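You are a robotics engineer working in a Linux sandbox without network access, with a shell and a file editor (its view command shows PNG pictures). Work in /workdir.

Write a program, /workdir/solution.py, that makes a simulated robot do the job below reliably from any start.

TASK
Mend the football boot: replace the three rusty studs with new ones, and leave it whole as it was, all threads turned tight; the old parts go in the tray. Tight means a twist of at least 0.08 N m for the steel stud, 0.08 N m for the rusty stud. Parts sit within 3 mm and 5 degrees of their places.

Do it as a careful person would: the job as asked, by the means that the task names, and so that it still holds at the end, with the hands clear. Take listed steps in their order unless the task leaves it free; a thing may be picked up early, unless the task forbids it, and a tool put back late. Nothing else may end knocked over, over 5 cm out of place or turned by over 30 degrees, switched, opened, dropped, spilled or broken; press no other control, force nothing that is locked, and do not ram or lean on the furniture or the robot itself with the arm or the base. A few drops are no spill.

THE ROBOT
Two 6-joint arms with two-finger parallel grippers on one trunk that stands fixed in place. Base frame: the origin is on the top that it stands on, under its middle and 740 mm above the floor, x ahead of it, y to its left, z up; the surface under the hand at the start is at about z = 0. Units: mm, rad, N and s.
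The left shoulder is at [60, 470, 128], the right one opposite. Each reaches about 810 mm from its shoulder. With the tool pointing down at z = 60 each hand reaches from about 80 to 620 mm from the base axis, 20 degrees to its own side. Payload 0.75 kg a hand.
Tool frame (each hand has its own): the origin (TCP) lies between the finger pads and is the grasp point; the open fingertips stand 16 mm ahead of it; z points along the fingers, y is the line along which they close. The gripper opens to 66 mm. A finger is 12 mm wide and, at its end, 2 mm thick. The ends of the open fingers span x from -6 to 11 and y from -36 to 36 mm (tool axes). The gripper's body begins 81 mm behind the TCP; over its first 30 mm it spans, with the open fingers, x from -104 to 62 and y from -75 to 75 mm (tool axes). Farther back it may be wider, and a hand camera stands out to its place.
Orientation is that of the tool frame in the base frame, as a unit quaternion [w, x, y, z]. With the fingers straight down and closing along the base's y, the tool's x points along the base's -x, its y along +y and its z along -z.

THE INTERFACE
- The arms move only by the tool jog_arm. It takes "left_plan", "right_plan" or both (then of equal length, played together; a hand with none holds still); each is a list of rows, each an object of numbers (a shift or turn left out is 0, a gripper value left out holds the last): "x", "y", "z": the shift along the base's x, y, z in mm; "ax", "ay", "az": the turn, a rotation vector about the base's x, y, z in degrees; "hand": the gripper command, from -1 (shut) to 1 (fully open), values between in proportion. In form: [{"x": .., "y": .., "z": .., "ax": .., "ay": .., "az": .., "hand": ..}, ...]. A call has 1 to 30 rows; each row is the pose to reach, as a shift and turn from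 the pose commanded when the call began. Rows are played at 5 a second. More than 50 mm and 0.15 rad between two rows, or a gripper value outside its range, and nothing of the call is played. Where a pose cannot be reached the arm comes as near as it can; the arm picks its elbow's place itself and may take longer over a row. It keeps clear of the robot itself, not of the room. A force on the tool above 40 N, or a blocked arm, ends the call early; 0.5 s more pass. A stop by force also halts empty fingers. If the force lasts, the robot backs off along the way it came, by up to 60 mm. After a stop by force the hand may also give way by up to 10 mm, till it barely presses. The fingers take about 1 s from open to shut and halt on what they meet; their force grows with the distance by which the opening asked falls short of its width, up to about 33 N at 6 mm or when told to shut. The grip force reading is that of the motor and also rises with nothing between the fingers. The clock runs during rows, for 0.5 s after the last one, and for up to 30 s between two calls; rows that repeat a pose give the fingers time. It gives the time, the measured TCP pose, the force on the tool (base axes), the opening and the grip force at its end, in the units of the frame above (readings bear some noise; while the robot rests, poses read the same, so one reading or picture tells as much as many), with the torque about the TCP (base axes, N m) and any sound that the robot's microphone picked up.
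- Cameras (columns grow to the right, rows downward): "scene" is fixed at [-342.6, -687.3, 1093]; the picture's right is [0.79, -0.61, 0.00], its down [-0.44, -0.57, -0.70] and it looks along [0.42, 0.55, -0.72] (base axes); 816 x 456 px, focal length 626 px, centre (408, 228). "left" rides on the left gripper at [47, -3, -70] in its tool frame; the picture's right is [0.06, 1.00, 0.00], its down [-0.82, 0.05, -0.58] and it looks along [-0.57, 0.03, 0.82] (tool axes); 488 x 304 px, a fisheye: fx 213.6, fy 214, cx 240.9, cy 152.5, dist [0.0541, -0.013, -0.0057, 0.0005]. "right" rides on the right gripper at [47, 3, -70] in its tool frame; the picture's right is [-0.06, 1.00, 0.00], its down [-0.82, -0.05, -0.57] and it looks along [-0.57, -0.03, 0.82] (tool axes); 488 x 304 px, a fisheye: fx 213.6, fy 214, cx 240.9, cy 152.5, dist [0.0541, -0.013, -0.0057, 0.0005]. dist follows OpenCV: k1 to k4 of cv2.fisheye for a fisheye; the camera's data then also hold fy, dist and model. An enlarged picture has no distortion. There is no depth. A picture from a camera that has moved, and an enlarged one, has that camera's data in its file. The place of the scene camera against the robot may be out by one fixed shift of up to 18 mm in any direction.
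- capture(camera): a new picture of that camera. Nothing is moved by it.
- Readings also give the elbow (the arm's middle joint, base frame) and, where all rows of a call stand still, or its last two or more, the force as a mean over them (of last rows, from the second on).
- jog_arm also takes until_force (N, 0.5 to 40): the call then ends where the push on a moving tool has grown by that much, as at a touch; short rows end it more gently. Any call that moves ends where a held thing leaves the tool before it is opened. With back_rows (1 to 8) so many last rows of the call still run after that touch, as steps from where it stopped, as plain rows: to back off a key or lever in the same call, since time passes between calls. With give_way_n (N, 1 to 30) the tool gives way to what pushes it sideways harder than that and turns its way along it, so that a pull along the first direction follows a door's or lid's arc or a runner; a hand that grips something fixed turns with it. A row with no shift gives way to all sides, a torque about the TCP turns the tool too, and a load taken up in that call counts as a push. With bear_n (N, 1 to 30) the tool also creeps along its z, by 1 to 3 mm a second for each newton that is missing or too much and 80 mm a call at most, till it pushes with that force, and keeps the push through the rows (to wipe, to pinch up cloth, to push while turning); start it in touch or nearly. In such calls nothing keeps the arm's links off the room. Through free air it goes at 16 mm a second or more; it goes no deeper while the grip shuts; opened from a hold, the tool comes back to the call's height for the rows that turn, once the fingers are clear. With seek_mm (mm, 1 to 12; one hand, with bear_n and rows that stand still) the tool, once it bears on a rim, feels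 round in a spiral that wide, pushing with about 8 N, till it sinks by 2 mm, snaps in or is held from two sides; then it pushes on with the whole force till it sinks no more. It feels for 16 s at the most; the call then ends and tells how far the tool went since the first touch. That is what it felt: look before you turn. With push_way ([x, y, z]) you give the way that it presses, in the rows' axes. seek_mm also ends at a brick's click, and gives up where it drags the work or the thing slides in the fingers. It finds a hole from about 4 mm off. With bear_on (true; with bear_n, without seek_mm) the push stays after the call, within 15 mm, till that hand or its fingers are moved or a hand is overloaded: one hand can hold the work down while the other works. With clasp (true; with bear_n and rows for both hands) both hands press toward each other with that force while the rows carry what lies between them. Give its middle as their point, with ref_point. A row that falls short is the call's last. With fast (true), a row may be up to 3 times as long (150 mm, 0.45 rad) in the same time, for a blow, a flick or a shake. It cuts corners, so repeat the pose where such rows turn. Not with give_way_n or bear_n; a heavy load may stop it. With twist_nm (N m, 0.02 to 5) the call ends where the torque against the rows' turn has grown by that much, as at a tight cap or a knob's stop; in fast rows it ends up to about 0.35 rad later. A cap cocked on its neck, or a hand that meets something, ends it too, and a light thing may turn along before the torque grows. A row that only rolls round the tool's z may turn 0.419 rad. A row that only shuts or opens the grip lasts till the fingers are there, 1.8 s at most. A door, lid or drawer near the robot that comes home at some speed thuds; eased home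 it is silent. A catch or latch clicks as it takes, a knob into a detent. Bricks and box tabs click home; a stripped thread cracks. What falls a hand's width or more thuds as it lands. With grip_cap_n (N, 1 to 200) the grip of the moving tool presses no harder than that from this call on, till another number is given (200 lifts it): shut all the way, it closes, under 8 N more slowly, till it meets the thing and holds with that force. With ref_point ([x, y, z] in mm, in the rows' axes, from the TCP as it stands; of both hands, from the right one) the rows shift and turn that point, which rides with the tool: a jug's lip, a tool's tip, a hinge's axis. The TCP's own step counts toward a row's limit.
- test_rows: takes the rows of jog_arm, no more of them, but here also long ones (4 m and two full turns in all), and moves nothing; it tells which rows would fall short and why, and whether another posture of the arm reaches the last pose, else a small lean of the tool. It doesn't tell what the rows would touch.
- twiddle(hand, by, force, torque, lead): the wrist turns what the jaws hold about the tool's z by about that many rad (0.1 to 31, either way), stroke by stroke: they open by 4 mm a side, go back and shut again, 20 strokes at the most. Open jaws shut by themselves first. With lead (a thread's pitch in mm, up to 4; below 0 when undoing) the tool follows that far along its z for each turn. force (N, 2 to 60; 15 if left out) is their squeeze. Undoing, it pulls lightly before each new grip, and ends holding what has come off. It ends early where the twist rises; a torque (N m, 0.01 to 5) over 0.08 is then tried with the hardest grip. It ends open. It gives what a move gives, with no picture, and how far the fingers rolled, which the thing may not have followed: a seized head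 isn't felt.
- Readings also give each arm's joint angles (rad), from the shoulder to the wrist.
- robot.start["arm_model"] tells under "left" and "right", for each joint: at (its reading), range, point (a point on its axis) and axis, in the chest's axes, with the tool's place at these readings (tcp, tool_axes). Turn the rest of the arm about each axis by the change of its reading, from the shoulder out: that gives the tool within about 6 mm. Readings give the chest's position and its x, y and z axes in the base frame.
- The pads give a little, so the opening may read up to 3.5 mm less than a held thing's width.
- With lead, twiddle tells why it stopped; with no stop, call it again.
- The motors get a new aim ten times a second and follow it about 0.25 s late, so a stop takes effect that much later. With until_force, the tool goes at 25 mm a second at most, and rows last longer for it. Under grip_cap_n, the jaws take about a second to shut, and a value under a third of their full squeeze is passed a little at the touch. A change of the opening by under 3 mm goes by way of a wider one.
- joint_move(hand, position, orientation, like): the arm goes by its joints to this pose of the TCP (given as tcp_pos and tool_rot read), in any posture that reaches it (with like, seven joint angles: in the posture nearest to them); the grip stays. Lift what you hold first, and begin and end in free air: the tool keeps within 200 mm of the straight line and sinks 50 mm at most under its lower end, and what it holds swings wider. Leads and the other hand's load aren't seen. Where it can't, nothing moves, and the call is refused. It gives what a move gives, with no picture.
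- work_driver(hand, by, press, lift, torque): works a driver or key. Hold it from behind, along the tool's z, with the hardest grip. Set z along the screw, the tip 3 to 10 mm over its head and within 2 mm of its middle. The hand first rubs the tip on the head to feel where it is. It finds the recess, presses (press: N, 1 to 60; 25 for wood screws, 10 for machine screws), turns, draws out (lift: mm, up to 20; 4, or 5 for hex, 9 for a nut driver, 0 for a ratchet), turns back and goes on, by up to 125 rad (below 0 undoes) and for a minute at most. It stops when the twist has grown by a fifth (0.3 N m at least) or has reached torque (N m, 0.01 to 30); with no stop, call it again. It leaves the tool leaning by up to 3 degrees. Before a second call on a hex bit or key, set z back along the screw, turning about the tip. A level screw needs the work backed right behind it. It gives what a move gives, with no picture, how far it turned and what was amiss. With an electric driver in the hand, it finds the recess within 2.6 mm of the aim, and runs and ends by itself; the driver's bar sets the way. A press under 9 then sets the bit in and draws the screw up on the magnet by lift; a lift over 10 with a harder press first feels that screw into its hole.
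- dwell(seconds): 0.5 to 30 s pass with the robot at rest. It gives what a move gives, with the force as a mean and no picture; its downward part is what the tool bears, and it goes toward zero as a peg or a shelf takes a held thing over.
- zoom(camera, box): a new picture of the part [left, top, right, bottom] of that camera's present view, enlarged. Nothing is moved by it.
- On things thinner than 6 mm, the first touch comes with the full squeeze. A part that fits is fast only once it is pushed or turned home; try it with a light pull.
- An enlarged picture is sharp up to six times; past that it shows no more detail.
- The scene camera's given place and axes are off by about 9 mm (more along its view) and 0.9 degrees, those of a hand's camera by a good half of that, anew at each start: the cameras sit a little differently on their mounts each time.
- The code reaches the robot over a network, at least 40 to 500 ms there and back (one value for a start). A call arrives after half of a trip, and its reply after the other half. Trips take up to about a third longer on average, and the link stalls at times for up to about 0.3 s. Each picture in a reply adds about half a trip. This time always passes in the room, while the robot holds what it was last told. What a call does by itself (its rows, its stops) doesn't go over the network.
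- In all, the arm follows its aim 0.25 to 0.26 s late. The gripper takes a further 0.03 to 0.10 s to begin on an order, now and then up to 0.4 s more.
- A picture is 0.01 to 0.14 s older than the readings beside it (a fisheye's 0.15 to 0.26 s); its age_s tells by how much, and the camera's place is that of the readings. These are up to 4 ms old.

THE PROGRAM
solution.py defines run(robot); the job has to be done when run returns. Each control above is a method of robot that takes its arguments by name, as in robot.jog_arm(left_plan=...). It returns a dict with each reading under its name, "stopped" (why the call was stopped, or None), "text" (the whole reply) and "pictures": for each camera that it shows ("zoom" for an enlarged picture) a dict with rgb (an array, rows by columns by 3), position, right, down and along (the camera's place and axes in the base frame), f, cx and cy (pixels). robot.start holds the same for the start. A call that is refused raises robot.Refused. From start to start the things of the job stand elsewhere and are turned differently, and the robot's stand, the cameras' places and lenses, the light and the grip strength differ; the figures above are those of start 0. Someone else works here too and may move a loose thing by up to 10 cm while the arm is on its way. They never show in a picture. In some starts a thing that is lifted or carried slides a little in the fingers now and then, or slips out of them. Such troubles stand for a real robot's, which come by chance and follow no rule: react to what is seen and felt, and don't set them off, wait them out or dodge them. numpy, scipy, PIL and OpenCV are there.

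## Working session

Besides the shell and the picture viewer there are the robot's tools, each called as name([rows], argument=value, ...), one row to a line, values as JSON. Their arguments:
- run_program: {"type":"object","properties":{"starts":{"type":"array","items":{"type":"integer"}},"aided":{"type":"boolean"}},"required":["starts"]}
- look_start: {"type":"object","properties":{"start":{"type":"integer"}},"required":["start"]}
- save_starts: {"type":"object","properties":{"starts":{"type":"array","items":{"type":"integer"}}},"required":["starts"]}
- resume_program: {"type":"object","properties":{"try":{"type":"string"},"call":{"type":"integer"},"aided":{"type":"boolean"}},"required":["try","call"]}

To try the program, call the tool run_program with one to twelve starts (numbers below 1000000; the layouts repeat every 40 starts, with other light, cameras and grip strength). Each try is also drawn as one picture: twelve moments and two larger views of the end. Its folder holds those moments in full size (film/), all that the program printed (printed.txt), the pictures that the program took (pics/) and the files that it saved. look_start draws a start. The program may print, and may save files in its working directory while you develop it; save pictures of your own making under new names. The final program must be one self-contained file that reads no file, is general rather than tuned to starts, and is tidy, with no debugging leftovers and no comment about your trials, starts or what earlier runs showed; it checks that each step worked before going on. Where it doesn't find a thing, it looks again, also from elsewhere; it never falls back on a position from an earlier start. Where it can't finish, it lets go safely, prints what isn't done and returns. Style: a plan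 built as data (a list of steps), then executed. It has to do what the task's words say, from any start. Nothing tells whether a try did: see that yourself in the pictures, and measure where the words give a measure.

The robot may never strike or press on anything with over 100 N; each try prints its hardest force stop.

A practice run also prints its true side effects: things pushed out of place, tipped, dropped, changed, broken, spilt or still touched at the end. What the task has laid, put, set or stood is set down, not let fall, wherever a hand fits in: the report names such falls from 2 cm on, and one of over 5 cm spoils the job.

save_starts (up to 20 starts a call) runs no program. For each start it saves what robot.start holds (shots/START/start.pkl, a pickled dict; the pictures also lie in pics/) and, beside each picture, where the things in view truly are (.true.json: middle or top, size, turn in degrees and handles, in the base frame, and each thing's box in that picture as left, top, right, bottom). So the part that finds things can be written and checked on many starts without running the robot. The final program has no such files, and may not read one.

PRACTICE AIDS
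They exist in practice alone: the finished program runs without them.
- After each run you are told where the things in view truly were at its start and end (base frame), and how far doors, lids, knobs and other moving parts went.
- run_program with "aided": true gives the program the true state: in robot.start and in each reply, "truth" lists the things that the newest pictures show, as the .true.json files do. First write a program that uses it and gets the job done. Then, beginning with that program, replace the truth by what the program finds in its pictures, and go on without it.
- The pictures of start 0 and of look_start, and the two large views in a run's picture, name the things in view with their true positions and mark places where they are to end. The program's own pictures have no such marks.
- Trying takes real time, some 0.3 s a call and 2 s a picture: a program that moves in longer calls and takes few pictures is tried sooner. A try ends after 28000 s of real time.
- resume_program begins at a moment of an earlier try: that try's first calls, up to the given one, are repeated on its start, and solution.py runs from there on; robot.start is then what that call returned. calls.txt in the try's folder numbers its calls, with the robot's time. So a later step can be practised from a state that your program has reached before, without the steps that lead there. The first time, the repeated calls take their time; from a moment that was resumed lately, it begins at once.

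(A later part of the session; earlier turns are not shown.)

```bash
cd /workdir && cat k_10_geometry.py k_20_vision.py
```

```text
"""Mend the football boot: swap its rusty studs for new ones and put the old ones in the tray."""
import cv2
import numpy as np
from scipy.interpolate import CubicSpline
from scipy.ndimage import map_coordinates
from scipy.optimize import least_squares
from scipy.sparse.csgraph import shortest_path
from scipy.spatial.transform import Rotation

# ---------------------------------------------------------------------------------------------
# Geometry. Lengths are in mm. A pose is a 4 x 4 matrix.
# ---------------------------------------------------------------------------------------------

UP = np.array([0.0, 0.0, 1.0])
POINTING_DOWN = np.diag([-1.0, 1.0, -1.0])


def unit(v):
    v = np.asarray(v, float)
    return v / np.maximum(np.linalg.norm(v, axis=-1, keepdims=True), 1e-12)


def norm(v):
    return np.linalg.norm(v, axis=-1)


def turn(degrees):
    """The rotation matrix of a rotation vector in degrees."""
    return Rotation.from_rotvec(np.radians(degrees)).as_matrix()


def turn_of(matrix):
    return np.degrees(Rotation.from_matrix(matrix).as_rotvec())


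def angle(a, b):
    return np.degrees(np.arccos(np.clip(np.sum(unit(a) * unit(b), axis=-1), -1, 1)))


def axes_along(way):
    """Axes whose z points this way and whose y is level."""
    z = unit(way)
    y = unit(np.cross(UP, z) + [0, 1e-9, 0])
    return np.stack([np.cross(y, z), y, z], axis=-1)


def on_table(x, y, yaw):
    return pose(turn([0, 0, yaw]), [x, y, 0])


def yaw_of(frame):
    return np.degrees(np.arctan2(frame[1, 0], frame[0, 0]))


def pose(rotation=np.eye(3), place=(0, 0, 0)):
    rotation, place = np.asarray(rotation, float), np.asarray(place, float)
    result = np.zeros(np.broadcast_shapes(rotation.shape[:-2], place.shape[:-1]) + (4, 4))
    result[..., :3, :3], result[..., :3, 3], result[..., 3, 3] = rotation, place, 1
    return result


def small_pose(x):
    """A pose from a shift and a rotation vector in degrees."""
    return pose(turn(x[3:6]), x[:3])


def pose_gap(a, b):
    """The shift and the turn (degrees) that take pose a to pose b."""
    return np.concatenate([b[..., :3, 3] - a[..., :3, 3],
                           turn_of(b[..., :3, :3] @ np.swapaxes(a[..., :3, :3], -1, -2))], axis=-1)


def moved_by(frame, gap):
    return pose(turn(gap[3:]) @ frame[:3, :3], frame[:3, 3] + gap[:3])


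def shifted(frame, shift):
    result = frame.copy()
    result[..., :3, 3] += shift
    return result


def apply(frame, points):
    return np.asarray(points, float) @ np.swapaxes(frame[..., :3, :3], -1, -2) + (
        frame[:3, 3] if frame.ndim == 2 else frame[..., None, :3, 3])


inv = np.linalg.inv


def about(axis, radians):
    """Rotation matrices about the x, y or z axis (0, 1, 2)."""
    c, s = np.cos(radians), np.sin(radians)
    i, j = (axis + 1) % 3, (axis + 2) % 3
    result = np.zeros(np.shape(radians) + (3, 3))
    result[..., axis, axis], result[..., i, i], result[..., j, j] = 1, c, c
    result[..., j, i], result[..., i, j] = s, -s
    return result


class Kinematics:
    """A six-joint arm with a spherical wrist, measured off robot.start["arm_model"]."""

    JOINTS = [0, 1, 3, 4, 5, 6]
    TOOL = np.array([[0.0, 0, 1], [0, 1, 0], [-1, 0, 0]])

    def __init__(self, model, chest):
        point = np.array(model["point"])
        self.limits = np.array(model["range"])[self.JOINTS]
        self.sign = np.sign(model["axis"][0][2])
        self.shoulder = point[1] + chest
        upper = point[3] - point[1]
        self.upper, self.fore = norm(upper), norm(point[5] - point[3])
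        self.hand = norm(np.array(model["tcp"]) - point[5])
        outward = about(2, self.sign * model["at"][0])[:, 0]
        self.lean = np.arctan2(upper @ outward, upper[2]) - model["at"][1]

    def links(self, q):
        """The elbow's and wrist's places, the forearm's axes and the tool's pose."""
        q = np.moveaxis(np.asarray(q, float), -1, 0)
        base = about(2, self.sign * q[0])
        elbow = self.shoulder + self.upper * (base @ about(1, q[1] + self.lean))[..., 2]
        fore = base @ about(1, q[1] + q[2] - np.pi / 2) @ about(0, self.sign * q[3])
        wrist = elbow + self.fore * fore[..., 0]
        tool = fore @ about(1, q[4]) @ about(0, self.sign * q[5]) @ self.TOOL
        return elbow, wrist, fore, pose(tool, wrist + self.hand * tool[..., 2])

    def forward(self, q):
        return self.links(q)[3]

    def inverse(self, tool):
        """Joint angles with the elbow up and the wrist bent down; nan where out of reach."""
        reach = tool[..., :3, 3] - self.hand * tool[..., :3, 2] - self.shoulder
        heading, distance = np.arctan2(reach[..., 1], reach[..., 0]), norm(reach)
        with np.errstate(invalid="ignore"):
            inner = np.arccos((distance ** 2 + self.upper ** 2 - self.fore ** 2) / (2 * distance * self.upper))
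            bend = np.arccos((distance ** 2 - self.upper ** 2 - self.fore ** 2) / (2 * self.fore * self.upper))
        q1 = np.arccos(reach[..., 2] / distance) - inner - self.lean
        q2 = bend + self.lean
        fore = about(2, heading) @ about(1, q1 + q2 - np.pi / 2)
        m = np.swapaxes(fore, -1, -2) @ tool[..., :3, :3] @ self.TOOL.T
        return np.stack([self.sign * heading, q1, q2, self.sign * np.arctan2(m[..., 1, 0], -m[..., 2, 0]),
                         np.arccos(np.clip(m[..., 0, 0], -1, 1)),
                         self.sign * np.arctan2(m[..., 0, 1], m[..., 0, 2])], axis=-1)

    def slack(self, q):
        """How far (rad) the joints are from their ends, from a straight elbow and a straight wrist."""
        low, high = self.limits.T.copy()
        low[2], low[4] = self.lean + 0.15, 0.25
        return np.nan_to_num(np.minimum(q - low, high - q).min(axis=-1), nan=-1.0)


# ---------------------------------------------------------------------------------------------
# Pictures, and fitting the outlines of known shapes to them.
# ---------------------------------------------------------------------------------------------

TIP = 16.0                  # the fingertips' distance ahead of the TCP
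FULL_OPENING = 66.0
FINGER_TIP = (-1.8, 8.0)     # a fingertip's extent along the tool's x

# A stud along its axis, from the end of its shank: (radius, height) of the rims of its head.
STUD_RIMS = np.array([[9.0, 6.0], [9.5, 6.8], [9.5, 15.0], [5.6, 24.5], [4.0, 26.0]])
SHANK_RADIUS, SHANK_LENGTH, STUD_RADIUS, STUD_BAND = 2.5, 6.0, 9.5, 10.5

# The boot, upside down on its stand. Its frame lies on the table under the sole's middle, y to the heel.
SOLE_RIM = np.array([
    [7.5, -143.8], [23.1, -139.7], [39.1, -126.3], [49.2, -105.6], [50.2, -80.0], [48.0, -50.1],
    [40.7, -23.0], [33.3, 2.1], [31.9, 27.5], [35.7, 59.9], [37.7, 90.0], [34.5, 109.3], [22.4, 125.1],
    [0.0, 133.3], [-22.0, 125.4], [-34.9, 109.5], [-38.9, 85.0], [-40.1, 55.0], [-41.4, 20.0],
    [-45.7, -15.2], [-48.4, -50.0], [-43.4, -87.1], [-34.0, -111.9], [-14.8, -133.7]])
SOCKETS = np.array([[-22.2, -95.0], [27.2, -95.0], [-26.8, -40.0], [28.0, -40.0], [-21.0, 95.0], [21.0, 95.0]])
SOLE_TOP, SOCKET_TOP = 150.0, 157.0
STRAP = (-26.4, 11.5, 25.1, 151.6)      # its free end's x, its two edges' y, its height


class Shot:
    """A picture. For a hand's camera it also holds the arm's joints and the grip's opening."""

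    def __init__(self, picture, joints=None, opening=None):
        self.rgb, self.joints, self.opening = picture["rgb"], joints, opening
        self.focal = np.array([picture["f"], picture.get("fy", picture["f"])], float)
        self.centre = np.array([picture["cx"], picture["cy"]], float)
        self.fisheye = picture.get("dist")
        self.size = np.array(self.rgb.shape[1::-1])
        axes = np.array([picture["right"], picture["down"], picture["along"]]).T
        self.camera = pose(Rotation.from_matrix(axes).as_matrix(), picture["position"])
        self.hidden = np.zeros(self.rgb.shape[:2], np.uint8)

    def pixels(self, points):
        """Where points in the camera's frame show."""
        if self.fisheye is None:
            return self.centre + self.focal * points[..., :2] / np.maximum(points[..., 2:], 1e-3)
        theta = np.arctan2(norm(points[..., :2]), points[..., 2])
        bent = theta * np.polyval(np.r_[self.fisheye[::-1], 1], theta ** 2)
        return self.centre + self.focal * unit(points[..., :2]) * bent[..., None]

    def project(self, points):
        return self.pixels(apply(inv(self.camera), points))

    def rays(self, pixels):
        flat = (np.asarray(pixels, float) - self.centre) / self.focal
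        return unit(np.concatenate([flat, np.ones(flat.shape[:-1] + (1,))], axis=-1)) @ self.camera[:3, :3].T

    def on_level(self, pixels, height):
        rays = self.rays(pixels)
        return self.camera[:3, 3] + rays * (height - self.camera[2, 3]) / np.minimum(rays[..., 2:], -1e-3)

    def sees(self, pixels, border=1):
        inside = np.all((pixels >= border) & (pixels < self.size - border), axis=-1)
        at = np.clip(pixels, 0, self.size - 1).astype(int)
        return inside & (self.hidden[at[..., 1], at[..., 0]] == 0)

    def hide(self, points, grow=3):
        """Marks the convex body with these corners (camera's frame) as blocking the view."""
        points = points[points[:, 2] > 2]
        if len(points) > 2:
            hull = cv2.convexHull(np.clip(self.pixels(points), -20000, 20000).astype(np.int32))
            cv2.fillConvexPoly(self.hidden, hull, 1)
            cv2.polylines(self.hidden, [hull], True, 1, 2 * grow)

    def colours(self, pixels, blur=0.7):
        image = cv2.GaussianBlur(self.rgb.astype(np.float32), (0, 0), blur)
        flat = (pixels.reshape(len(pixels), -1, 2) - 0.5).astype(np.float32)
        taken = cv2.remap(image, flat[..., 0], flat[..., 1], cv2.INTER_LINEAR, borderMode=cv2.BORDER_REPLICATE)
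        return taken.reshape(pixels.shape[:-1] + (3,))


def normals_of(shot, frame, points, tangents, outward):
    """The picture's unit normals of an outline, turned to the side that `outward` shows on."""
    at = shot.pixels(apply(frame, points))
    along = unit(shot.pixels(apply(frame, points + 0.1 * tangents)) - at)
    normals = np.c_[along[:, 1], -along[:, 0]]
    side = np.sum(normals * (shot.pixels(apply(frame, points + 0.1 * outward)) - at), axis=1)
    return normals * np.where(side < 0, -1, 1)[:, None]


def rings(rims, count=40):
    a = np.linspace(0, 2 * np.pi, count, endpoint=False)
    return np.vstack([np.c_[r * np.cos(a), r * np.sin(a), np.full(count, z)] for r, z in rims])


def hull_outline(shot, frame, corners, spacing=1.2):
    """Points on the outline of a convex body, with their outward normals in the picture."""
    at = shot.pixels(apply(frame, corners))
    first = cv2.convexHull(at.astype(np.float32), returnPoints=False)[:, 0]
    second = np.roll(first, -1)
    length = np.r_[0, np.cumsum(norm(at[second] - at[first]))]
    count = int(np.sum(norm(corners[second] - corners[first])) / spacing)
    where = (np.arange(count) + 0.5) / count * length[-1]
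    edge = np.searchsorted(length, where) - 1
    part = ((where - length[edge]) / np.diff(length)[edge])[:, None]
    along = unit(at[second] - at[first])[edge]
    return corners[first][edge] * (1 - part) + corners[second][edge] * part, np.c_[along[:, 1], -along[:, 0]]


def log_step(colours):
    """The change of log colour across each place of the profiles, from inside to outside."""
    logs = np.log(colours + 12)
    return logs[:, 4:] - logs[:, :-4]


def lighter_outside(colours):
    return log_step(colours).mean(axis=2) / 0.12


def whiter_inside(colours):
    return -log_step(colours.min(axis=2)) / 0.12


def any_edge(colours):
    step = log_step(colours)
    grey = step.mean(axis=2, keepdims=True)
    return np.hypot(grey[..., 0] / 0.10, norm(step - grey) / 0.045)


def fit_outline(shot, outline, frame_of, x, spread, reaches, prior=None):
    """Fits the parameters x of a shape's pose frame_of(x), given in the camera's frame, to the picture.

    outline(frame) lists the shape's edges as (points, picture normals, edge measure). `spread` is how far
    x may be from `prior`; `reaches` are the search distances in pixels, round by round.
    Returns x, the share of the visible outline that lies on edges, and the covariance of x.
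    """
    x, spread = np.array(x, float), np.asarray(spread, float)
    prior = x.copy() if prior is None else np.asarray(prior, float)
    share, information = 0.0, np.diag(spread ** -2)
    for reach in reaches:
        frame = frame_of(x)
        step = max(0.5, reach / 16)
        offsets = np.arange(-np.ceil(reach / step) - 2, np.ceil(reach / step) + 3) * step
        found = []
        for points, normals, measure in outline(frame):
            at = shot.pixels(apply(frame, points))
            keep = shot.sees(at, 3)
            if keep.any():
                profile = at[keep, None] + normals[keep, None] * offsets[:, None]
                strength = measure(shot.colours(profile, max(0.7, step))) * shot.sees(profile[:, 2:-2])
                found.append((points[keep], normals[keep], at[keep], strength))
        if sum(len(f[0]) for f in found) < 12:
            return x, 0.0, np.diag(spread ** 2)
        points, normals, at, strength = (np.concatenate(f) for f in zip(*found))
        left, middle, right = strength[:, :-2], strength[:, 1:-1], strength[:, 2:]
        peak = (middle > left) & (middle >= right) & (middle > 0.45)
        bend = np.where(peak, left - 2 * middle + right, -1)
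        edge = offsets[3:-3] + step * peak * 0.5 * (left - right) / bend
        weight = peak * np.minimum(middle, 3.0) ** 2

        def moved(y):
            return np.sum((shot.pixels(apply(frame_of(y), points)) - at) * normals, axis=1)

        slope = np.array([(moved(x + 0.01 * e) / 0.01) for e in np.eye(len(x))]).T
        change = np.zeros(len(x))
        for width in reach * np.array([0.7, 0.5, 0.35, 0.25, 0.2, 0.2]) + 0.4:
            miss = edge - (slope @ change)[:, None]
            near = weight * np.exp(-0.5 * (miss / width) ** 2)
            total = near.sum(axis=1) + 1e-9
            target = np.sum(near * edge, axis=1) / total
            trust = total / (total + 0.7) / (2.5 * width) ** 2
            information = slope.T @ (slope * trust[:, None]) + np.diag(spread ** -2)
            change = np.linalg.solve(information, slope.T @ (trust * target) + (prior - x) / spread ** 2)
        x = x + change
        share = np.mean(np.any(peak & (np.abs(miss) < max(1.0, 0.3 * reach)), axis=1))
    return x, share, inv(information)


def finger_outline(shot, frame):
    """The straight edges of both fingertips."""
    (low, high), edges = FINGER_TIP, []
    for side in (-1, 1):
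        for start, way, outward, count in (((high, 0, TIP), (low - high, 0, 0), (0, 0, 1), 8),
                                           ((low, 0, TIP), (-6.8, 0, -40), (-1, 0, 0), 16),
                                           ((high, 1.4, TIP), (4.9, 10.7, -25), (0, 1, 0.4), 16)):
            flip = np.array([1, side, 1])
            points = (np.add(start, np.outer(np.linspace(0.1, 0.9, count), way)) + [0, shot.opening / 2, 0]) * flip
            normals = normals_of(shot, frame, points, unit(way) * flip, np.multiply(outward, flip))
            edges.append((points, normals, lighter_outside))
    return edges


def finger_corners(opening):
    """The corners of convex pieces that cover the two fingers, in the tool's frame."""
    sections = ((TIP, *FINGER_TIP, 1.4), (-30, -9.6, 19.6, 21), (-42, -11.7, 33, 24), (-62, -16, 33, 24))
    for side in (-1, 1):
        for pair in zip(sections, sections[1:]):
            yield np.array([[x, side * (opening / 2 + y), z] for z, low, high, thick in pair
                            for x in (low, high) for y in (0, thick)])


def sole_curves(count=150):
    """The sole's upper and lower rims with their tangents; the toe curls down a little."""
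    closed = np.vstack([SOLE_RIM, SOLE_RIM[:1]])
    knots = np.r_[0, np.cumsum(norm(np.diff(closed, axis=0)))]
    spline = CubicSpline(knots, closed, bc_type="periodic")
    along = np.linspace(0, knots[-1], count, endpoint=False)
    rim, tangents = spline(along), np.c_[unit(spline(along, 1)), np.zeros(count)]
    curl = -2.7 * np.clip((-95 - rim[:, 1]) / 48, 0, 1) ** 2 - 0.9 * np.clip((-35 - rim[:, 1]) / 60, 0, 2)
    outward = np.cross(tangents, UP)
    return np.c_[rim, 148.7 + curl], np.c_[rim, 138.0 + curl] - 0.8 * outward, tangents, outward


SOLE_UPPER, SOLE_LOWER, SOLE_TANGENT, SOLE_OUTWARD = sole_curves()
STUD_HEAD = rings(STUD_RIMS)


def seat(socket):
    """The end of the shank of a stud that is screwed home, in the boot's frame."""
    return np.r_[SOCKETS[socket], SOCKET_TOP - SHANK_LENGTH]


def boot_outline(shot, frame, rusty=()):
    """The edges of the sole, of the strap on it and of the rusty studs in the given sockets."""
    normals = normals_of(shot, frame, SOLE_UPPER, SOLE_TANGENT, SOLE_OUTWARD)
    lower = np.sum((shot.pixels(apply(frame, SOLE_LOWER)) - shot.pixels(apply(frame, SOLE_UPPER))) * normals, 1) > 0
    edges = [(np.where(lower[:, None], SOLE_LOWER, SOLE_UPPER), normals, whiter_inside)]
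    end, near, far, height = STRAP
    eye = inv(frame)[:3, 3]
    for start, way, outward, count in (((end, near), (54, 0), (0, -1, 0), 14), ((end, far), (54, 0), (0, 1, 0), 14),
                                       ((end, near), (0, far - near), (-1, 0, 0), 5)):
        points = np.c_[np.add(start, np.outer(np.linspace(0.08, 0.92, count), way)), np.full(count, height)]
        points[:, 2] -= 1.6 * ((eye - points) @ outward > 0)
        edges.append((points, normals_of(shot, frame, points, unit(np.r_[way, 0]), np.array(outward)), lighter_outside))
    for socket in rusty:
        edges.append((*hull_outline(shot, frame, STUD_HEAD + seat(socket), 2.5), any_edge))
    return edges
```

```bash
cd /workdir && cat k_30_arm.py k_40_room.py
```

```text
# ---------------------------------------------------------------------------------------------
# One arm: its readings, what they are off by, its camera and its moves.
# ---------------------------------------------------------------------------------------------

class Trouble(Exception):
    """A step did not work out."""


class Arm:
    # What the readings may be off by: six joints (degrees), the hand on the wrist and the arm's foot (mm, degrees).
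    ERROR_SPREAD = np.array([1.0, 0.7, 0.7, 3.0, 3.0, 3.0, 0.4, 0.4, 0.5, 0.3, 0.3, 0.3, 2.0, 2.0, 3.0])

    def __init__(self, robot, name):
        self.robot, self.name = robot, name
        start = robot.start
        self.chain = Kinematics(start["arm_model"][name], np.array(start["chest position"]))
        self.error = np.zeros(len(self.ERROR_SPREAD))
        self.fixes, self.hold = [], None
        self.parked = self.chain.inverse(pose(POINTING_DOWN, [290, self.chain.shoulder[1], 320]))
        self.note(start)
        self.lens = Shot(start["pictures"][name])
        self.mount = inv(self.read) @ self.lens.camera
        self.given_mount = self.mount.copy()

    def note(self, reply):
        w, x, y, z = reply[self.name + "_tool_rot"]
        self.read = pose(Rotation.from_quat([x, y, z, w]).as_matrix(), reply[self.name + "_tcp_pos"])
        self.joints = np.array(reply[self.name + "_joint angles"])[Kinematics.JOINTS]
        self.opening = reply[self.name + "_width"]
        self.force = np.array(reply[self.name + "_wrist_force"])
        self.moment = np.array(reply[self.name + "_moment"])
        self.reply = reply
        return reply

    def links(self, joints, error=None):
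        """Where the elbow, the wrist and the tool truly are when the joints are read so."""
        error = self.error if error is None else error
        elbow, wrist, _, tool = self.chain.links(joints + np.radians(error[:6]))
        return elbow + error[12:], wrist + error[12:], shifted(tool @ small_pose(error[6:12]), error[12:])

    def truly(self, read, error=None):
        """Where the tool truly is when its pose is read so."""
        return self.links(self.chain.inverse(read), error)[2]

    def joints_for(self, tool):
        """How the joints read when the tool truly is there."""
        joints = self.chain.inverse(shifted(tool, -self.error[12:]) @ inv(small_pose(self.error[6:12])))
        return joints - np.radians(self.error[:6])

    def as_read(self, tool):
        return self.chain.forward(self.joints_for(tool))

    @property
    def tool(self):
        return self.truly(self.read)

    def misfit(self, error, boot):
        """How badly these errors of the readings explain where the hand was seen to be against the boot."""
        read, seen, covariance = (np.array(column) for column in zip(*self.fixes))
        age = np.where(np.arange(len(read)) == len(read) - 1, 0.3, 1.0)
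        covariance = covariance + np.diag([0.7] * 3 + [0.3] * 3) ** 2 * age[:, None, None] ** 2
        gap = pose_gap(inv(boot) @ self.truly(read, error), seen)
        return np.r_[np.linalg.solve(np.linalg.cholesky(covariance), gap[..., None]).ravel(), error / self.ERROR_SPREAD]

    # -- looking

    def picture(self, box):
        reply = self.robot.zoom(camera=self.name, box=[float(b) for b in box])
        shot = Shot(reply["pictures"]["zoom"], self.joints, self.opening)
        shot.read = self.read
        shot.camera = self.tool @ self.mount
        for corners in finger_corners(self.opening):
            shot.hide(apply(inv(self.mount), corners))
        return shot

    def look_at(self, points, border=8):
        """An enlarged picture that just holds these points, as far as the camera's view does."""
        at = self.lens.pixels(apply(inv(self.tool @ self.mount), np.reshape(points, (-1, 3))))
        low, high = at.min(axis=0) - border, at.max(axis=0) + border
        size = self.lens.size
        half = np.minimum(np.maximum((high - low) / 2, 40), [150, size[1] / 2])
        middle = np.clip((low + high) / 2, half, size - half)
        return self.picture(np.r_[middle - half, middle + half])

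    def calibrate_camera(self):
        """Finds how the camera sits on the hand, from the open fingers in its picture."""
        shot = self.picture([130, 50, 354, 250])
        shot.hidden[:] = 0

        def frame_of(x):
            return inv(small_pose(x) @ self.given_mount)

        fits = [fit_outline(shot, lambda frame: finger_outline(shot, frame), frame_of, [x, y, 0, 0, 0, 0],
                            [6, 6, 6, 0.4, 0.4, 0.4], (30, 16, 8, 4, 2, 2), np.zeros(6))
                for x, y in ((0, 0), (4, 3), (-4, 3), (4, -3), (-4, -3))]
        x, share, _ = max(fits, key=lambda fit: fit[1])
        if share > 0.7:
            self.mount = small_pose(x) @ self.given_mount
        return share > 0.7

    # -- moving

    def lead(self, joints, way):
        """How far the joints' commands must lead to hold them against gravity and to move them this way."""
        elbow, wrist, _, tool = self.chain.links(joints)
        outward = about(2, self.chain.sign * joints[0])[:, 0]
        upper, fore, hand = np.diff([self.chain.shoulder, elbow, wrist, tool[:3, 3]], axis=0) @ outward / 100
        sag = [0, 5.0 * upper + 3.6 * fore + 0.5 * hand, 2.4 * fore + 2.2 * hand, 0, 1 + 1.2 * hand, 0]
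        friction = [2, max(3, 2.9 * upper + 3.3 * fore), 1 + 2.6 * abs(fore), 3, 4.5, 2]
        return (np.multiply(friction, way) - sag) / 1000

    def take_aim(self):
        """Commands a pose outright, so that the commanded pose is known from here on."""
        self.aim = self.chain.forward(self.joints + self.lead(self.joints, 0))
        x, y, z, w = Rotation.from_matrix(self.aim[:3, :3]).as_quat()
        self.note(self.robot.joint_move(hand=self.name, position=self.aim[:3, 3].tolist(), orientation=[w, x, y, z]))

    def play(self, gaps, opening=None, **options):
        """Plays rows, each a shift and a turn from the pose commanded so far. Tells if all were played."""
        rows = [dict(zip(("x", "y", "z", "ax", "ay", "az"), map(float, gap))) for gap in gaps]
        for row in rows if opening is not None else ():
            row["hand"] = float(np.clip(2 * opening / FULL_OPENING - 1, -1, 1))
        aim, read = self.aim, self.read
        self.note(self.robot.jog_arm(**{self.name + "_plan": rows}, **options))
        stopped = self.reply["stopped"]
        if stopped is None:
            self.aim = moved_by(aim, gaps[-1])
        elif "measured one" in self.reply["text"]:
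            self.aim = self.read
        else:
            went = pose_gap(read, self.read)
            self.aim = min((moved_by(aim, gap) for gap in gaps), key=lambda end: norm(pose_gap(aim, end) - went))
        return stopped is None

    def command(self, aims, step=40.0, **options):
        """Commands these poses one after the other, in rows no longer than `step`."""
        rows = []
        for start, end in zip([self.aim] + list(aims), aims):
            gap = pose_gap(start, end)
            count = int(max(1, np.ceil(norm(gap[:3]) / step), np.ceil(norm(gap[3:]) / 8)))
            rows += [moved_by(start, gap * k / count) for k in range(1, count + 1)]
        return all(self.play([pose_gap(self.aim, row) for row in rows[first:first + 20]], **options)
                   for first in range(0, len(rows), 20))

    def rows_between(self, first, last):
        tools = self.chain.forward(np.linspace(first, last, 9))
        gaps = pose_gap(tools[:-1], tools[1:])
        return int(np.max(norm(gaps[:, :3]) / 36 + 0, initial=norm(gaps[:, 3:]).max() / 7.4) * 8) + 1

    def follow(self, path, **options):
        """Takes the joints through these angles."""
        ways = np.clip(np.diff([self.joints] + list(path), axis=0) / 0.0015, -1, 1)
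        return self.command([self.chain.forward(q + self.lead(q, way)) for q, way in zip(path, ways)], **options)

    def slide(self, tool, step=20.0, **options):
        """Goes straight to a pose."""
        start = self.tool
        gap = pose_gap(start, tool)
        count = int(max(1, np.ceil(norm(gap[:3]) / step), np.ceil(norm(gap[3:]) / 6)))
        poses = np.array([moved_by(start, gap * k / count) for k in range(1, count + 1)])
        return self.follow(self.joints_for(poses), **options)

    def jog(self, shift, step=30.0, **options):
        return self.command([shifted(self.aim, shift)], step, **options)

    def grip(self, opening, **options):
        return self.play(np.zeros((1, 6)), opening, **options)

    def roll(self, radians, step=0.4, **options):
        """Turns the last joint alone."""
        count = int(np.ceil(abs(radians) / step))
        whole = np.r_[0, 0, 0, self.aim[:3, 2] * np.degrees(radians)]
        return self.play([whole * k / count for k in range(1, count + 1)], **options)

    def settle(self, tool, within=1.0, rounds=8, point=(0, 0, TIP)):
        """Brings a point of the tool to its place in this pose, with as few of the heavy joints as will do."""
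        goal = self.as_read(tool) @ pose(place=point)
        weight = np.array([1, 1, 1, 0.6, 0.6, 0.6])

        def miss(joints):
            return pose_gap(self.chain.forward(joints) @ pose(place=point), goal) * weight

        push = np.zeros(6)
        for _ in range(rounds):
            joints = self.chain.inverse(self.read)
            gap = miss(joints)
            if norm(gap) < within:
                return True
            slope = np.array([(gap - miss(joints + 1e-4 * e)) / 1e-4 for e in np.eye(6)]).T
            for free in ([3, 4, 5], [2, 3, 4, 5], [0, 2, 3, 4, 5], [0, 1, 2, 3, 4, 5]):
                change = np.zeros(6)
                change[free] = np.linalg.lstsq(slope[:, free], gap, rcond=None)[0]
                if norm(gap - slope @ change) < 0.6 * within:
                    break
            way = np.clip(change / 0.0015, -1, 1)
            push *= np.sign(push) == np.sign(change)
            if not self.command([self.chain.forward(joints + change + push + self.lead(joints, way))]):
                return False
            stuck = (self.chain.inverse(self.read) - joints) * way < 0.3 * np.abs(change)
            push = np.clip(push + stuck * 0.0025 * way, -0.008, 0.008)
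        return norm(miss(self.chain.inverse(self.read))) < within


# ---------------------------------------------------------------------------------------------
# What stands on the table, and ways for an arm to move clear of it.
# ---------------------------------------------------------------------------------------------

TRAY_HALF, TRAY_FLOOR = np.array([65.0, 50.0, 14.0]), 4.0
BLOCK_HALF = np.array([65.0, 50.0, 9.0])
LEAFLET_WIDTH, LEAFLET_LENGTH, LEAFLET_LEAN = 420.0, 305.0, 30.0
TALLEST = 275.0


def hand_balls(opening):
    """Balls (x, y, z, radius) that cover the hand, in the tool's frame."""
    balls = [[0, y, -93, 27] for y in (-58, -29, 0, 29, 58)] + [[0, 0, z, 38] for z in (-130, -165)]
    balls += [[50, 0, -78, 18], [-84, -8, -112, 28], [-84, 8, -112, 28], [-52, 0, -125, 26]]
    for z in (16, 9, 1, -8, -18, -30, -45, -60):
        low, high, thick = (np.interp(z, (-45, -30, 16), size) for size in ((-20, -11, -1.8), (31, 20, 8), (24, 21, 1.4)))
        balls += [[x, side * (opening / 2 + y), z, 0.06 * (TIP - z)]
                  for side in (-1, 1) for x in (low, (low + high) / 2, high) for y in (0, thick)]
    return np.array(balls, float)


def sole_distances(reach=260):
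    """A map, one cell a millimetre, of the distance to the sole's rim; below zero inside."""
    inside = np.zeros((2 * reach + 1, 2 * reach + 1), np.uint8)
    cv2.fillPoly(inside, [np.round(SOLE_UPPER[:, 1::-1] + reach).astype(np.int32)], 1)
    return cv2.distanceTransform(1 - inside, cv2.DIST_L2, 5) - cv2.distanceTransform(inside, cv2.DIST_L2, 5)


class Stud:
    """A stud's frame has its origin at the end of the shank and its z toward the tip of the head."""

    def __init__(self, frame, rusty, socket=None):
        self.frame, self.rusty, self.socket = frame, rusty, socket
        self.in_tray = False

    @property
    def middle(self):
        return apply(self.frame, [0, 0, 13])


class Room:
    """Things are boxes with rounded edges: (frame, half sizes, radius of the rounding)."""

    SOLE = sole_distances()

    def __init__(self, shoulders):
        self.boot = self.tray = self.block = self.leaflet = None
        self.surveyed = False
        self.studs = []
        self.robot = [(pose(place=[0, 0, 10]), (8, 8, 0), 44), (pose(turn([0, -20, 0])), (0, 0, 900), 34)]
        for shoulder in shoulders:
            foot = pose(place=np.r_[shoulder[:2], 0])
            self.robot += [(shifted(foot @ pose(turn([0, 0, yaw])), 0), (102, 42, 22), 0) for yaw in (0, 45, 90, 135)]
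            self.robot += [(foot, (0, 0, 110), 72), (shifted(foot, [-130, 0, 0]), (75, 60, 75), 0)]

    def solids(self, without=None):
        solids = list(self.robot)
        if not self.surveyed:
            return solids + [(pose(), (900, 900, TALLEST), 0)]
        solids += [(self.boot @ pose(place=[0, 48, 0]), (55, 62, 12), 0), (self.boot @ pose(place=[0, 55, 0]), (8, 25, 80), 30)]
        solids += [(stud.frame @ pose(place=[0, 0, 13]), (0, 0, 4), STUD_RADIUS) for stud in self.studs if stud is not without]
        if self.block is not None:
            solids.append((shifted(self.block, BLOCK_HALF * UP), BLOCK_HALF, 0))
        if self.leaflet is not None:
            panel = self.leaflet @ pose(turn([0, LEAFLET_LEAN, 0])) @ pose(place=[40, 0, LEAFLET_LENGTH / 2])
            solids += [(panel, (40, LEAFLET_WIDTH / 2, LEAFLET_LENGTH / 2), 2),
                       (self.leaflet @ pose(place=[130, 0, 0]), (70, LEAFLET_WIDTH / 2, 100), 2)]
        if self.tray is not None:
            for axis, side in ((0, -1), (0, 1), (1, -1), (1, 1)):
                across = np.eye(3)[axis]
                wall = pose(place=TRAY_HALF * UP + side * across * (TRAY_HALF - 4))
                solids.append((self.tray @ wall, np.where(across, 4, TRAY_HALF), 0))
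        return solids

    def distance(self, points, without=None):
        """How far points are from the nearest thing above the table."""
        flat = np.reshape(points, (-1, 3))
        nearest = np.full(len(flat), 99.0)
        for frame, half, radius in self.solids(without):
            near = np.flatnonzero(norm(flat - frame[:3, 3]) < norm(half) + radius + 70)
            beyond = np.abs((flat[near] - frame[:3, 3]) @ frame[:3, :3]) - half
            nearest[near] = np.minimum(nearest[near], outside(beyond) - radius)
        if self.surveyed:
            local = apply(inv(self.boot), flat)
            cell = np.clip(np.round(local[:, :2] + len(self.SOLE) // 2), 0, len(self.SOLE) - 1).astype(int)
            beyond = np.c_[self.SOLE[cell[:, 0], cell[:, 1]], np.maximum(local[:, 2] - SOLE_TOP - 1, 70 - local[:, 2])]
            nearest = np.minimum(nearest, outside(beyond))
        return nearest.reshape(np.shape(points)[:-1])

    def clearance(self, arm, joints, opening, without=None, load=None):
        """The arm's least distance to anything, for each row of joint angles; -99 where it cannot go."""
        result = np.full(len(joints), -99.0)
        able = arm.chain.slack(joints) > 0.03
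        elbow, wrist, tool = arm.links(joints[able])
        balls = hand_balls(opening)
        if load is not None:
            balls = np.vstack([balls, np.r_[apply(load, [0, 0, 12]), 12]])
        hand = apply(tool, balls[:, :3])
        forearm = wrist[:, None] + (elbow - wrist)[:, None] * np.linspace(0, 0.8, 6)[:, None]
        points, radii = np.concatenate([hand, forearm], axis=1), np.r_[balls[:, 3], 48, 48, 42, 32, 32, 32]
        gaps = np.minimum(self.distance(points, without), points[..., 2] + 4) - radii
        upper = (elbow - arm.chain.shoulder)[:, None]
        from_shoulder = hand[:, :11] - arm.chain.shoulder
        part = np.clip(np.sum(from_shoulder * upper, axis=2, keepdims=True) / arm.chain.upper ** 2, 0, 1)
        own = norm(from_shoulder - part * upper) - radii[:11] - 30
        result[able] = np.minimum(gaps.min(axis=1), own.min(axis=1))
        return result

    def in_sight(self, eyes, target, without=None, width=8.0):
        """Whether nothing stands between each of these places and the target."""
        part = np.linspace(0.06, 0.95, 24)[:, None]
        return np.all(self.distance(target + (eyes[:, None] - target) * part, without) > width * (1 - part.T), axis=1)

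    def way(self, arm, goal, opening, without=None, load=None):
        """Joint angles that lead from where the arm is to `goal`, clear of everything; None if there are none."""
        ends = np.array([arm.joints, goal])
        at_ends = self.clearance(arm, ends, opening, without, load)

        def between(a, b):
            return np.linspace(a, b, int(np.max(np.abs(b - a) * [45, 45, 35, 20, 20, 8])) + 2)

        def free(path):
            needed = np.min(np.maximum(at_ends, 0) - 1.5 + 25 * norm(path[:, None, :5] - ends[:, :5]), axis=1)
            inner = path[np.all(norm(path[:, None] - ends) > 0.04, axis=1)]
            return np.all(self.clearance(arm, inner, opening, without, load) > np.minimum(needed, 18)[
                np.all(norm(path[:, None] - ends) > 0.04, axis=1)])

        chance = np.random.default_rng(0)
        nodes, blocked = ends, set()
        for spread in (0, 0.12, 0.25, 0.5):
            if spread:
                more = ends[0] + np.clip(chance.uniform(-0.5, 1.5, (150, 1)), 0, 1) * (ends[1] - ends[0])
                more += spread * (chance.normal(size=(150, 6)) * [0.6, 0.6, 1, 1, 1, 0.5] - [0, 1, 0.5, 0, 0, 0])
                nodes = np.vstack([nodes, more[self.clearance(arm, more, opening, without, load) > 22][:40]])
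            length = norm((nodes[:, None] - nodes) * [1, 1, 0.8, 0.4, 0.4, 0.1]) + 0.05
            for _ in range(150):
                for a, b in blocked:
                    length[a, b] = length[b, a] = 0
                before = shortest_path(length, indices=1, return_predecessors=True)[1]
                if before[0] < 0:
                    break
                stops = [0]
                while stops[-1] != 1:
                    stops.append(before[stops[-1]])
                bad = {(a, b) for a, b in zip(stops, stops[1:]) if not free(between(nodes[a], nodes[b]))}
                if not bad:
                    return nodes[stops]
                blocked |= bad
        return None


def outside(beyond):
    """The distance to a box, from how far a point lies beyond each pair of its faces."""
    return norm(np.maximum(beyond, 0)) + np.minimum(beyond.max(axis=-1), 0)


# ---------------------------------------------------------------------------------------------
# Ways to hold a stud. A hold is the stud's pose in the tool's frame.
# ---------------------------------------------------------------------------------------------

HELD_OPENING, OPENING = 18.0, 32.0
BACK_OFF = 40.0
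SLANTS = np.array([0, 10, 20, 30, 38, 45, 52, 60, 68, 78, 90, 102, 114])
SLANTS = np.r_[SLANTS, -SLANTS[1:]]


def hold_at(slant):
    """The hold in which the fingers lie at this angle (degrees) to the stud's axis."""
    pinch = [1.2 + 1.8 * min(1, abs(slant) / 45), 0, TIP - 4.5]
    return pose(place=pinch) @ pose(turn([0, slant, 0]) @ POINTING_DOWN) @ pose(place=[0, 0, -STUD_BAND])


HOLDS = np.array([hold_at(slant) for slant in SLANTS])
AROUND = pose(about(2, np.radians(np.arange(0, 360, 10))))


def backed_off(tool, distance=BACK_OFF):
    return tool @ pose(place=[0, 0, -distance])


def reaches(room, arm, frame, holds, without=None):
    """For each hold and each turn about the axis of a stud at `frame`: the tool's pose, and what it costs.

    The open hand must have room there and on its way back, and the shut one on its way up.
    """
    tools = frame @ AROUND @ inv(holds)[:, None]
    flat = tools.reshape(-1, 4, 4)
    joints = arm.joints_for(flat)
    gap = room.clearance(arm, joints, OPENING, without)
    for moved, opening in ((backed_off(flat, 15), OPENING), (backed_off(flat), OPENING),
                           (shifted(flat, 12 * UP), HELD_OPENING), (shifted(flat, 30 * UP), HELD_OPENING)):
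        some = gap > 0
        there = arm.joints_for(moved[some])
        steady = np.abs(there - joints[some]).max(axis=1) < 0.6
        gap[some] = np.minimum(gap[some], np.where(steady, room.clearance(arm, there, opening, without), -99))
    cost = 12 / (np.clip(gap, 0, 15) + 1) + 0.1 / np.clip(arm.chain.slack(joints), 0.03, 0.3)
    return tools, np.where(gap > 1, cost, np.inf).reshape(tools.shape[:2])
```

```bash
cd /workdir && cat k_50_things.py k_60_look.py x_common.py x_2.py build.py
```

```text
# ---------------------------------------------------------------------------------------------
# Recognising things in pictures.
# ---------------------------------------------------------------------------------------------

CELL = 2.5
GRID = np.stack(np.meshgrid(np.arange(-80, 680, CELL), np.arange(-620, 520, CELL), indexing="ij"), axis=-1)


def from_above(shot, image, height, unseen=0.0):
    """Lays a one-channel image of the shot onto the table's grid, at this height."""
    local = apply(inv(shot.camera), np.concatenate([GRID, np.full(GRID.shape[:2] + (1,), height)], axis=-1))
    at = shot.pixels(local)
    flat = np.clip(at - 0.5, -9, 9999).astype(np.float32)
    laid = cv2.remap(image.astype(np.float32), flat[..., 0], flat[..., 1], cv2.INTER_LINEAR)
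    return np.where(shot.sees(at) & (local[..., 2] > 0), laid, unseen).astype(np.float32)


def best_places(evidence, outline, yaws, rim=10.0):
    """For each yaw, where a flat shape has the most evidence inside it and the least around it; best first."""
    half = int((norm(outline).max() + rim) / CELL) + 2
    places = []
    for yaw in yaws:
        inside = np.zeros((2 * half + 1, 2 * half + 1), np.uint8)
        corners = outline @ turn([0, 0, yaw])[:2, :2].T / CELL + half
        cv2.fillPoly(inside, [np.round(corners[:, ::-1] * 16).astype(np.int32)], 1, shift=4)
        ring = (cv2.distanceTransform(1 - inside, cv2.DIST_L2, 5) <= rim / CELL) & (inside == 0)
        score = cv2.filter2D(evidence, -1, inside / inside.sum() - ring / ring.sum(), borderType=cv2.BORDER_CONSTANT)
        cell = np.unravel_index(score.argmax(), score.shape)
        places.append((score[cell], on_table(*GRID[cell], yaw)))
    return sorted(places, key=lambda place: -place[0])


def boot_guesses(shot):
    """Likely poses of the boot: its sole is white, with darker things all around."""
    white = cv2.GaussianBlur(shot.rgb.min(axis=2).astype(np.float32), (0, 0), 1.0)
    dark, light = np.percentile(white[shot.hidden == 0], [40, 96])
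    evidence = from_above(shot, np.clip((white - dark) / (light - dark + 1), 0, 1) - 0.4, SOLE_TOP - 2)
    best = best_places(evidence, SOLE_UPPER[:, :2], range(0, 360, 5))[0][1]
    return [best, best @ pose(turn([0, 0, 180]))]


def fit_boot(shot, boot, tool, rusty, rough):
    """The tool's pose in the boot's frame as the picture shows it, the fit's share and its covariance."""
    pivot = pose(place=apply(inv(boot), tool[:3, 3]))

    def frame_of(x):
        return inv(shot.camera) @ boot @ pivot @ small_pose(x) @ inv(pivot)

    spread, searches = ([15, 15, 15, 3, 3, 4], (30, 16, 8, 4, 2, 2)) if rough else ([4, 4, 4, 1.5, 1.5, 1.5], (16, 8, 4, 2, 2))
    x, share, covariance = fit_outline(shot, lambda frame: boot_outline(shot, frame, rusty), frame_of,
                                       np.zeros(6), spread, searches)
    return inv(frame_of(x)) @ inv(shot.camera) @ tool, share, covariance


def redness(shot, points):
    """How much redder than blue the picture is at these points, as a log ratio; nan if they are hidden."""
    at = shot.project(points)
    if not shot.sees(at).all():
        return np.nan
    red, _, blue = np.log(np.median(shot.colours(at[None])[0], axis=0) + 5)
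    return red - blue


# ---------------------------------------------------------------------------------------------
# Moving about and looking around.
# ---------------------------------------------------------------------------------------------

def eyes_around(target, distances, leans):
    """Places for a camera, at these distances from the target and these angles from straight above."""
    ways = [turn([0, 0, yaw]) @ turn([0, lean, 0]) @ UP for lean in leans for yaw in range(0, 360, 30 if lean else 360)]
    return np.array([target + distance * way for distance in distances for way in ways])


class Bench:
    """The two arms and what is known of the table. One arm is out at a time, the other one waits aside."""

    def __init__(self, robot):
        self.arms = [Arm(robot, "right"), Arm(robot, "left")]
        self.room = Room([arm.chain.shoulder for arm in self.arms])
        self.out = list(self.arms)
        self.rusty_sockets = []

    # -- moving

    def travel(self, arm, joints, without=None):
        """Takes an arm to these joint angles through free air."""
        for other in [other for other in self.out if other is not arm]:
            self.park(other)
        self.out = [arm]
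        self.go(arm, joints, without)

    def go(self, arm, joints, without=None):
        stops = self.room.way(arm, joints, arm.opening, without, arm.hold)
        if stops is None:
            raise Trouble(f"the {arm.name} arm finds no free way")
        path = [q for a, b in zip(stops, stops[1:]) for q in np.linspace(a, b, arm.rows_between(a, b) + 1)[1:]]
        if not arm.follow(path):
            raise Trouble(f"the {arm.name} arm was stopped: {arm.reply['stopped']}")

    def park(self, arm):
        self.go(arm, arm.parked)
        self.out = [other for other in self.out if other is not arm]

    def viewpoint(self, arm, target, eyes, costs=0.0, without=None):
        """The cheapest joint angles that put the camera at one of `eyes`, with the target clear of the fingers."""
        axes = axes_along(target - eyes)[:, None] @ AROUND[::2, :3, :3] @ turn([0, 19, 0])
        joints = arm.joints_for(pose(axes, eyes[:, None] - axes @ arm.mount[:3, 3]))
        cost = norm((joints - arm.joints) * [0.3, 0.3, 0.3, 0.3, 0.3, 0.15]) + 0.5 * np.abs(joints[..., 3])
        cost = np.where(arm.chain.slack(joints) > 0.08, cost + np.reshape(costs, (-1, 1)), np.inf)
        if self.room.surveyed:
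            cost[~self.room.in_sight(eyes, target, without)] = np.inf
        joints, cost = joints.reshape(-1, 6), cost.ravel()
        order = np.argsort(cost)[:np.isfinite(cost).sum()]
        for first in range(0, len(order), 100):
            some = order[first:first + 100]
            free = some[self.room.clearance(arm, joints[some], FULL_OPENING, load=arm.hold) > 15]
            if len(free):
                return joints[free[0]], cost[free[0]]
        return None, np.inf

    def look_from(self, arm, target, eye):
        """Aims an arm's camera at the target, from `eye` or as near to it as it gets."""
        shifts = np.stack(np.meshgrid(*[np.arange(-90, 91, 45)] * 2, [0, 25, 50]), axis=-1).reshape(-1, 3)
        joints, _ = self.viewpoint(arm, np.asarray(target, float), np.add(eye, shifts), norm(shifts) / 40)
        if joints is not None:
            self.travel(arm, joints)
        return joints is not None

    # -- the boot, which also shows each arm what its readings are off by

    def fix(self, arm, points=SOLE_UPPER, rough=False):
        """Looks at these points of the boot and corrects the arm's idea of where it is."""
        boot = self.room.boot
        shot = arm.look_at(apply(boot, points), 25 if rough else 8)
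        self.hide_studs(shot)
        seen, share, covariance = fit_boot(shot, boot, arm.tool, (), rough)
        if share < 0.6:
            return None
        arm.fixes.append((arm.read, seen, covariance))
        arm.error = least_squares(arm.misfit, arm.error, loss="soft_l1", args=(boot,)).x
        shot.camera = boot @ seen @ arm.mount
        return shot

    def hide_studs(self, shot):
        pass

    def ready(self):
        for arm in self.arms:
            arm.take_aim()
            arm.grip(FULL_OPENING)
            self.park(arm)
        for arm in self.arms:
            if not arm.calibrate_camera():
                print("no calibration", arm.name)

    def find_boot(self):
        arm = self.arms[0]
        for x, y in ((220, 0), (280, -60), (160, -60), (240, 120), (240, -200)):
            if not self.look_from(arm, [x + 10, y + 20, SOLE_TOP], [x, y - 70, 420]):
                continue
            shot = arm.picture([94, 2, 394, 302])
            for guess in boot_guesses(shot):
                seen, share, _ = fit_boot(shot, guess, arm.tool, (), True)
                found = arm.tool @ inv(seen)
                print("guess", guess[:2, 3], yaw_of(guess), share, found[:3, 3], yaw_of(found))
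                if share > 0.65:
                    self.room.boot = on_table(*apply(found, [0, 0, SOLE_TOP])[:2], yaw_of(found))
                    return
        raise Trouble("the boot was not found")

    def learn_arms(self):
        """Views the boot from several sides with each arm, and settles where it is and what is rusty."""
        room, shots = self.room, []
        middle = apply(room.boot, [0, 0, SOLE_TOP])
        for arm in self.arms:
            toward = -arm.chain.sign
            for x, y in ((0, 60), (-110, 110), (90, 130), (-20, 200), (0, -20), (60, 60), (-60, 40)):
                if len(arm.fixes) < 4 and self.look_from(arm, middle, np.r_[middle[:2] + [x, toward * y], 385]):
                    shots.append(self.fix(arm, rough=len(arm.fixes) < 2))
            if len(arm.fixes) < 2:
                raise Trouble(f"the {arm.name} camera did not make out the boot")
        count = len(Arm.ERROR_SPREAD)
        x = np.r_[self.arms[0].error, self.arms[1].error, room.boot[:2, 3], yaw_of(room.boot)]
        x = least_squares(lambda x: np.concatenate([arm.misfit(x[k * count:(k + 1) * count], on_table(*x[-3:]))
                                                    for k, arm in enumerate(self.arms)]), x, loss="soft_l1").x
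        self.arms[0].error, self.arms[1].error = x[:count], x[count:-3]
        tips = [apply(room.boot, seat(k) + rings([[2, 21]], 8)) for k in range(len(SOCKETS))]
        red = np.nanmedian([[redness(shot, points) for points in tips] for shot in shots if shot is not None], axis=0)
        print("red", red)
        room.boot = on_table(*x[-3:])
        self.rusty_sockets = [k for k in range(len(SOCKETS)) if red[k] > np.nanmin(red) + 0.5]

import pickle
np.set_printoptions(precision=2,suppress=True,linewidth=200)
_log=open('log.txt','w')
def P(*a): print(*a,file=_log,flush=True)
_print=print
def print(*a,file=None,flush=True): _print(*a,file=file or _log,flush=True)
def down(yaw=0,tilt=0): return turn([0,0,yaw])@turn([0,tilt,0])@POINTING_DOWN
def truth_boot(robot):
    s=np.array([t['centre'] for t in robot.start['truth'] if 'rusty' in t['name']]);h=s[s[:,1].argmax()]
    return pose(place=[h[0]-21,h[1]-95,0])
def boot_fix(arm,boot,rusty=(1,2,5),pts=None,reaches=(30,16,8,4,2,2)):
    shot=arm.look_at(apply(boot,SOLE_UPPER if pts is None else pts))
    base=inv(shot.camera)@boot;c=pose(place=apply(inv(boot),arm.tool[:3,3]))
    x,share,cov=fit_outline(shot,lambda f:boot_outline(shot,f,rusty),lambda x:base@c@small_pose(x)@inv(c),np.zeros(6),[10,10,10,3,3,4],reaches)
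    shot.camera=boot@inv(base@c@small_pose(x)@inv(c))
    return shot,shot.camera@inv(arm.mount),share,np.sqrt(np.diag(cov))
def learn(a,data):
    def res(e): return np.r_[np.concatenate([pose_gap(a.truly(d[0],e),d[1])*[2,2,2,5,5,5]*d[2] for d in data]),e/a.ERROR_SPREAD]
    a.error=least_squares(res,a.error,loss='soft_l1').x
def prep(robot,n,boot):
    a=Arm(robot,n);a.take_aim();s=-a.chain.sign;b=boot[:3,3]
    a.slide(pose(down(),[300,s*470,325]),40);P(a.calibrate_camera(),pose_gap(a.given_mount,a.mount));a.data=[]
    for yaw,z in((90,280),(45,250),(110,240)):
        a.slide(pose(down(-s*yaw),[b[0]-10,s*max(s*b[1]+100,90),z]),40);fix(a,boot,w=1)
    P(a.error);return a
def fix(a,boot,w=3,**k):
    shot,tool,share,sd=boot_fix(a,boot,**k);g=pose_gap(a.tool,tool)
    if share>.5:
        a.data=[(d[0],d[1],min(d[2],1)) for d in a.data]+[(a.read,tool,w)];learn(a,a.data)
    P('fix',g,round(share,2),sd,'left',pose_gap(a.tool,tool));return shot
def st(a,tag,boot=None):
    r=a.reply;T=a.tool
    ex=[l for l in r['text'].split('\n') if not l.startswith(('left','right','chest','time'))]
    tr=[(t['name'][0],t['centre'],t['yaw'],t['tilt']) for t in r.get('truth',[]) if 'stud' in t['name'] and norm(np.array(t['centre'])-T[:3,3])<42]
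    P(tag,'t',r['time'],'tip',apply(T,[0,0,TIP]),'z',T[:3,2],'q7 %.2f'%a.joints[5],'w',a.opening,r[a.name+'_gripper_force'],'F',a.force,'M',a.moment,ex,tr)

def upright(a,S,z,q7,x=0.):
    T=pose(down(0),S+[0,0,z]);q=a.chain.inverse(a.as_read(shifted(T,[0,0,TIP])))
    R=down(0)@about(2,a.chain.sign*(q7-q[5]));return pose(R,S+[0,0,z]-R@[x,0,TIP])
def rollto(a,q7,**k): return a.roll(a.chain.sign*(q7-a.joints[5]),**k)
class Spy:
    def __init__(s,robot): s._r=robot;s.start=robot.start;s.Refused=robot.Refused;s.n=0
    def __getattr__(s,k):
        f=getattr(s._r,k)
        def g(**kw): r=f(**kw);s.n+=1;return r
        return g
def save(a,tag):
    d={k:v for k,v in a.__dict__.items() if k not in('robot','chain','lens')};pickle.dump(d,open(f'{tag}.pkl','wb'));P('SAVED',tag,a.robot.n)
def load(robot,f,start):
    S=pickle.load(open(f'/workdir/shots/{start}/start.pkl','rb'));r=Spy(robot);r.start=S;d=pickle.load(open(f,'rb'))
    a=Arm(r,d["name"]);a.__dict__.update(d);a.note(robot.start);return a
_play=Arm.play;_qlog=open('q.txt','w')
def play(self,gaps,*a,**k):
    r=_play(self,gaps,*a,**k);print(int(self.chain.sign),int(r),*self.chain.inverse(self.aim),*self.chain.inverse(self.read),*self.force,file=_qlog,flush=True);return r
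Arm.play=play

def go(a,T,w=1,step=20):
    n=a.robot.n;a.slide(T,step);g0=pose_gap(a.tool,T);ok=a.settle(T,w);P('   go',g0,ok,a.robot.n-n,pose_gap(a.tool,T))
def run(robot):
    import time
    b=Bench(robot);b.ready();b.find_boot();b.learn_arms();room=b.room
    P(room.boot[:2,3],yaw_of(room.boot),b.rusty_sockets)
    for a in b.arms: P(a.error,len(a.fixes),a.misfit(a.error,room.boot)[:-15].std(),pose_gap(a.given_mount,a.mount))
    bx,by=room.boot[:2,3];out=[]
    for a,x,y in((1,bx-110,230),(1,bx+100,230),(0,bx+100,by-20),(0,bx-100,by-20),(0,150,-230),(0,340,-250),(0,230,-420)):
        a=b.arms[a]
        if b.look_from(a,[x,y,0],[x,y,385]):
            s=a.picture([114,0,374,260]);out.append(('wide',a.name,s.__dict__,a.reply.get('truth')))
            for t in robot.dwell(seconds=.5).get('truth',[]):
                if 'stud' in t['name'] and t['centre'][2]<50 and s.sees(s.project(np.array(t['centre'],float))): out.append(('near',a.name,a.look_at(t['centre']).__dict__,t))
    pickle.dump((out,room.boot,[{k:v for k,v in a.__dict__.items() if k!='robot' and k!='reply' and k!='lens' and k!='chain'} for a in b.arms]),open('out.pkl','wb'))
import glob,sys
lib=''.join(open(f).read() for f in sorted(glob.glob('/workdir/k_*.py')))
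open('/workdir/core.py','w').write(lib)
if len(sys.argv)>1: open('/workdir/solution.py','w').write(lib+''.join(open(f).read() for f in sys.argv[1:] if f!='final'))
```

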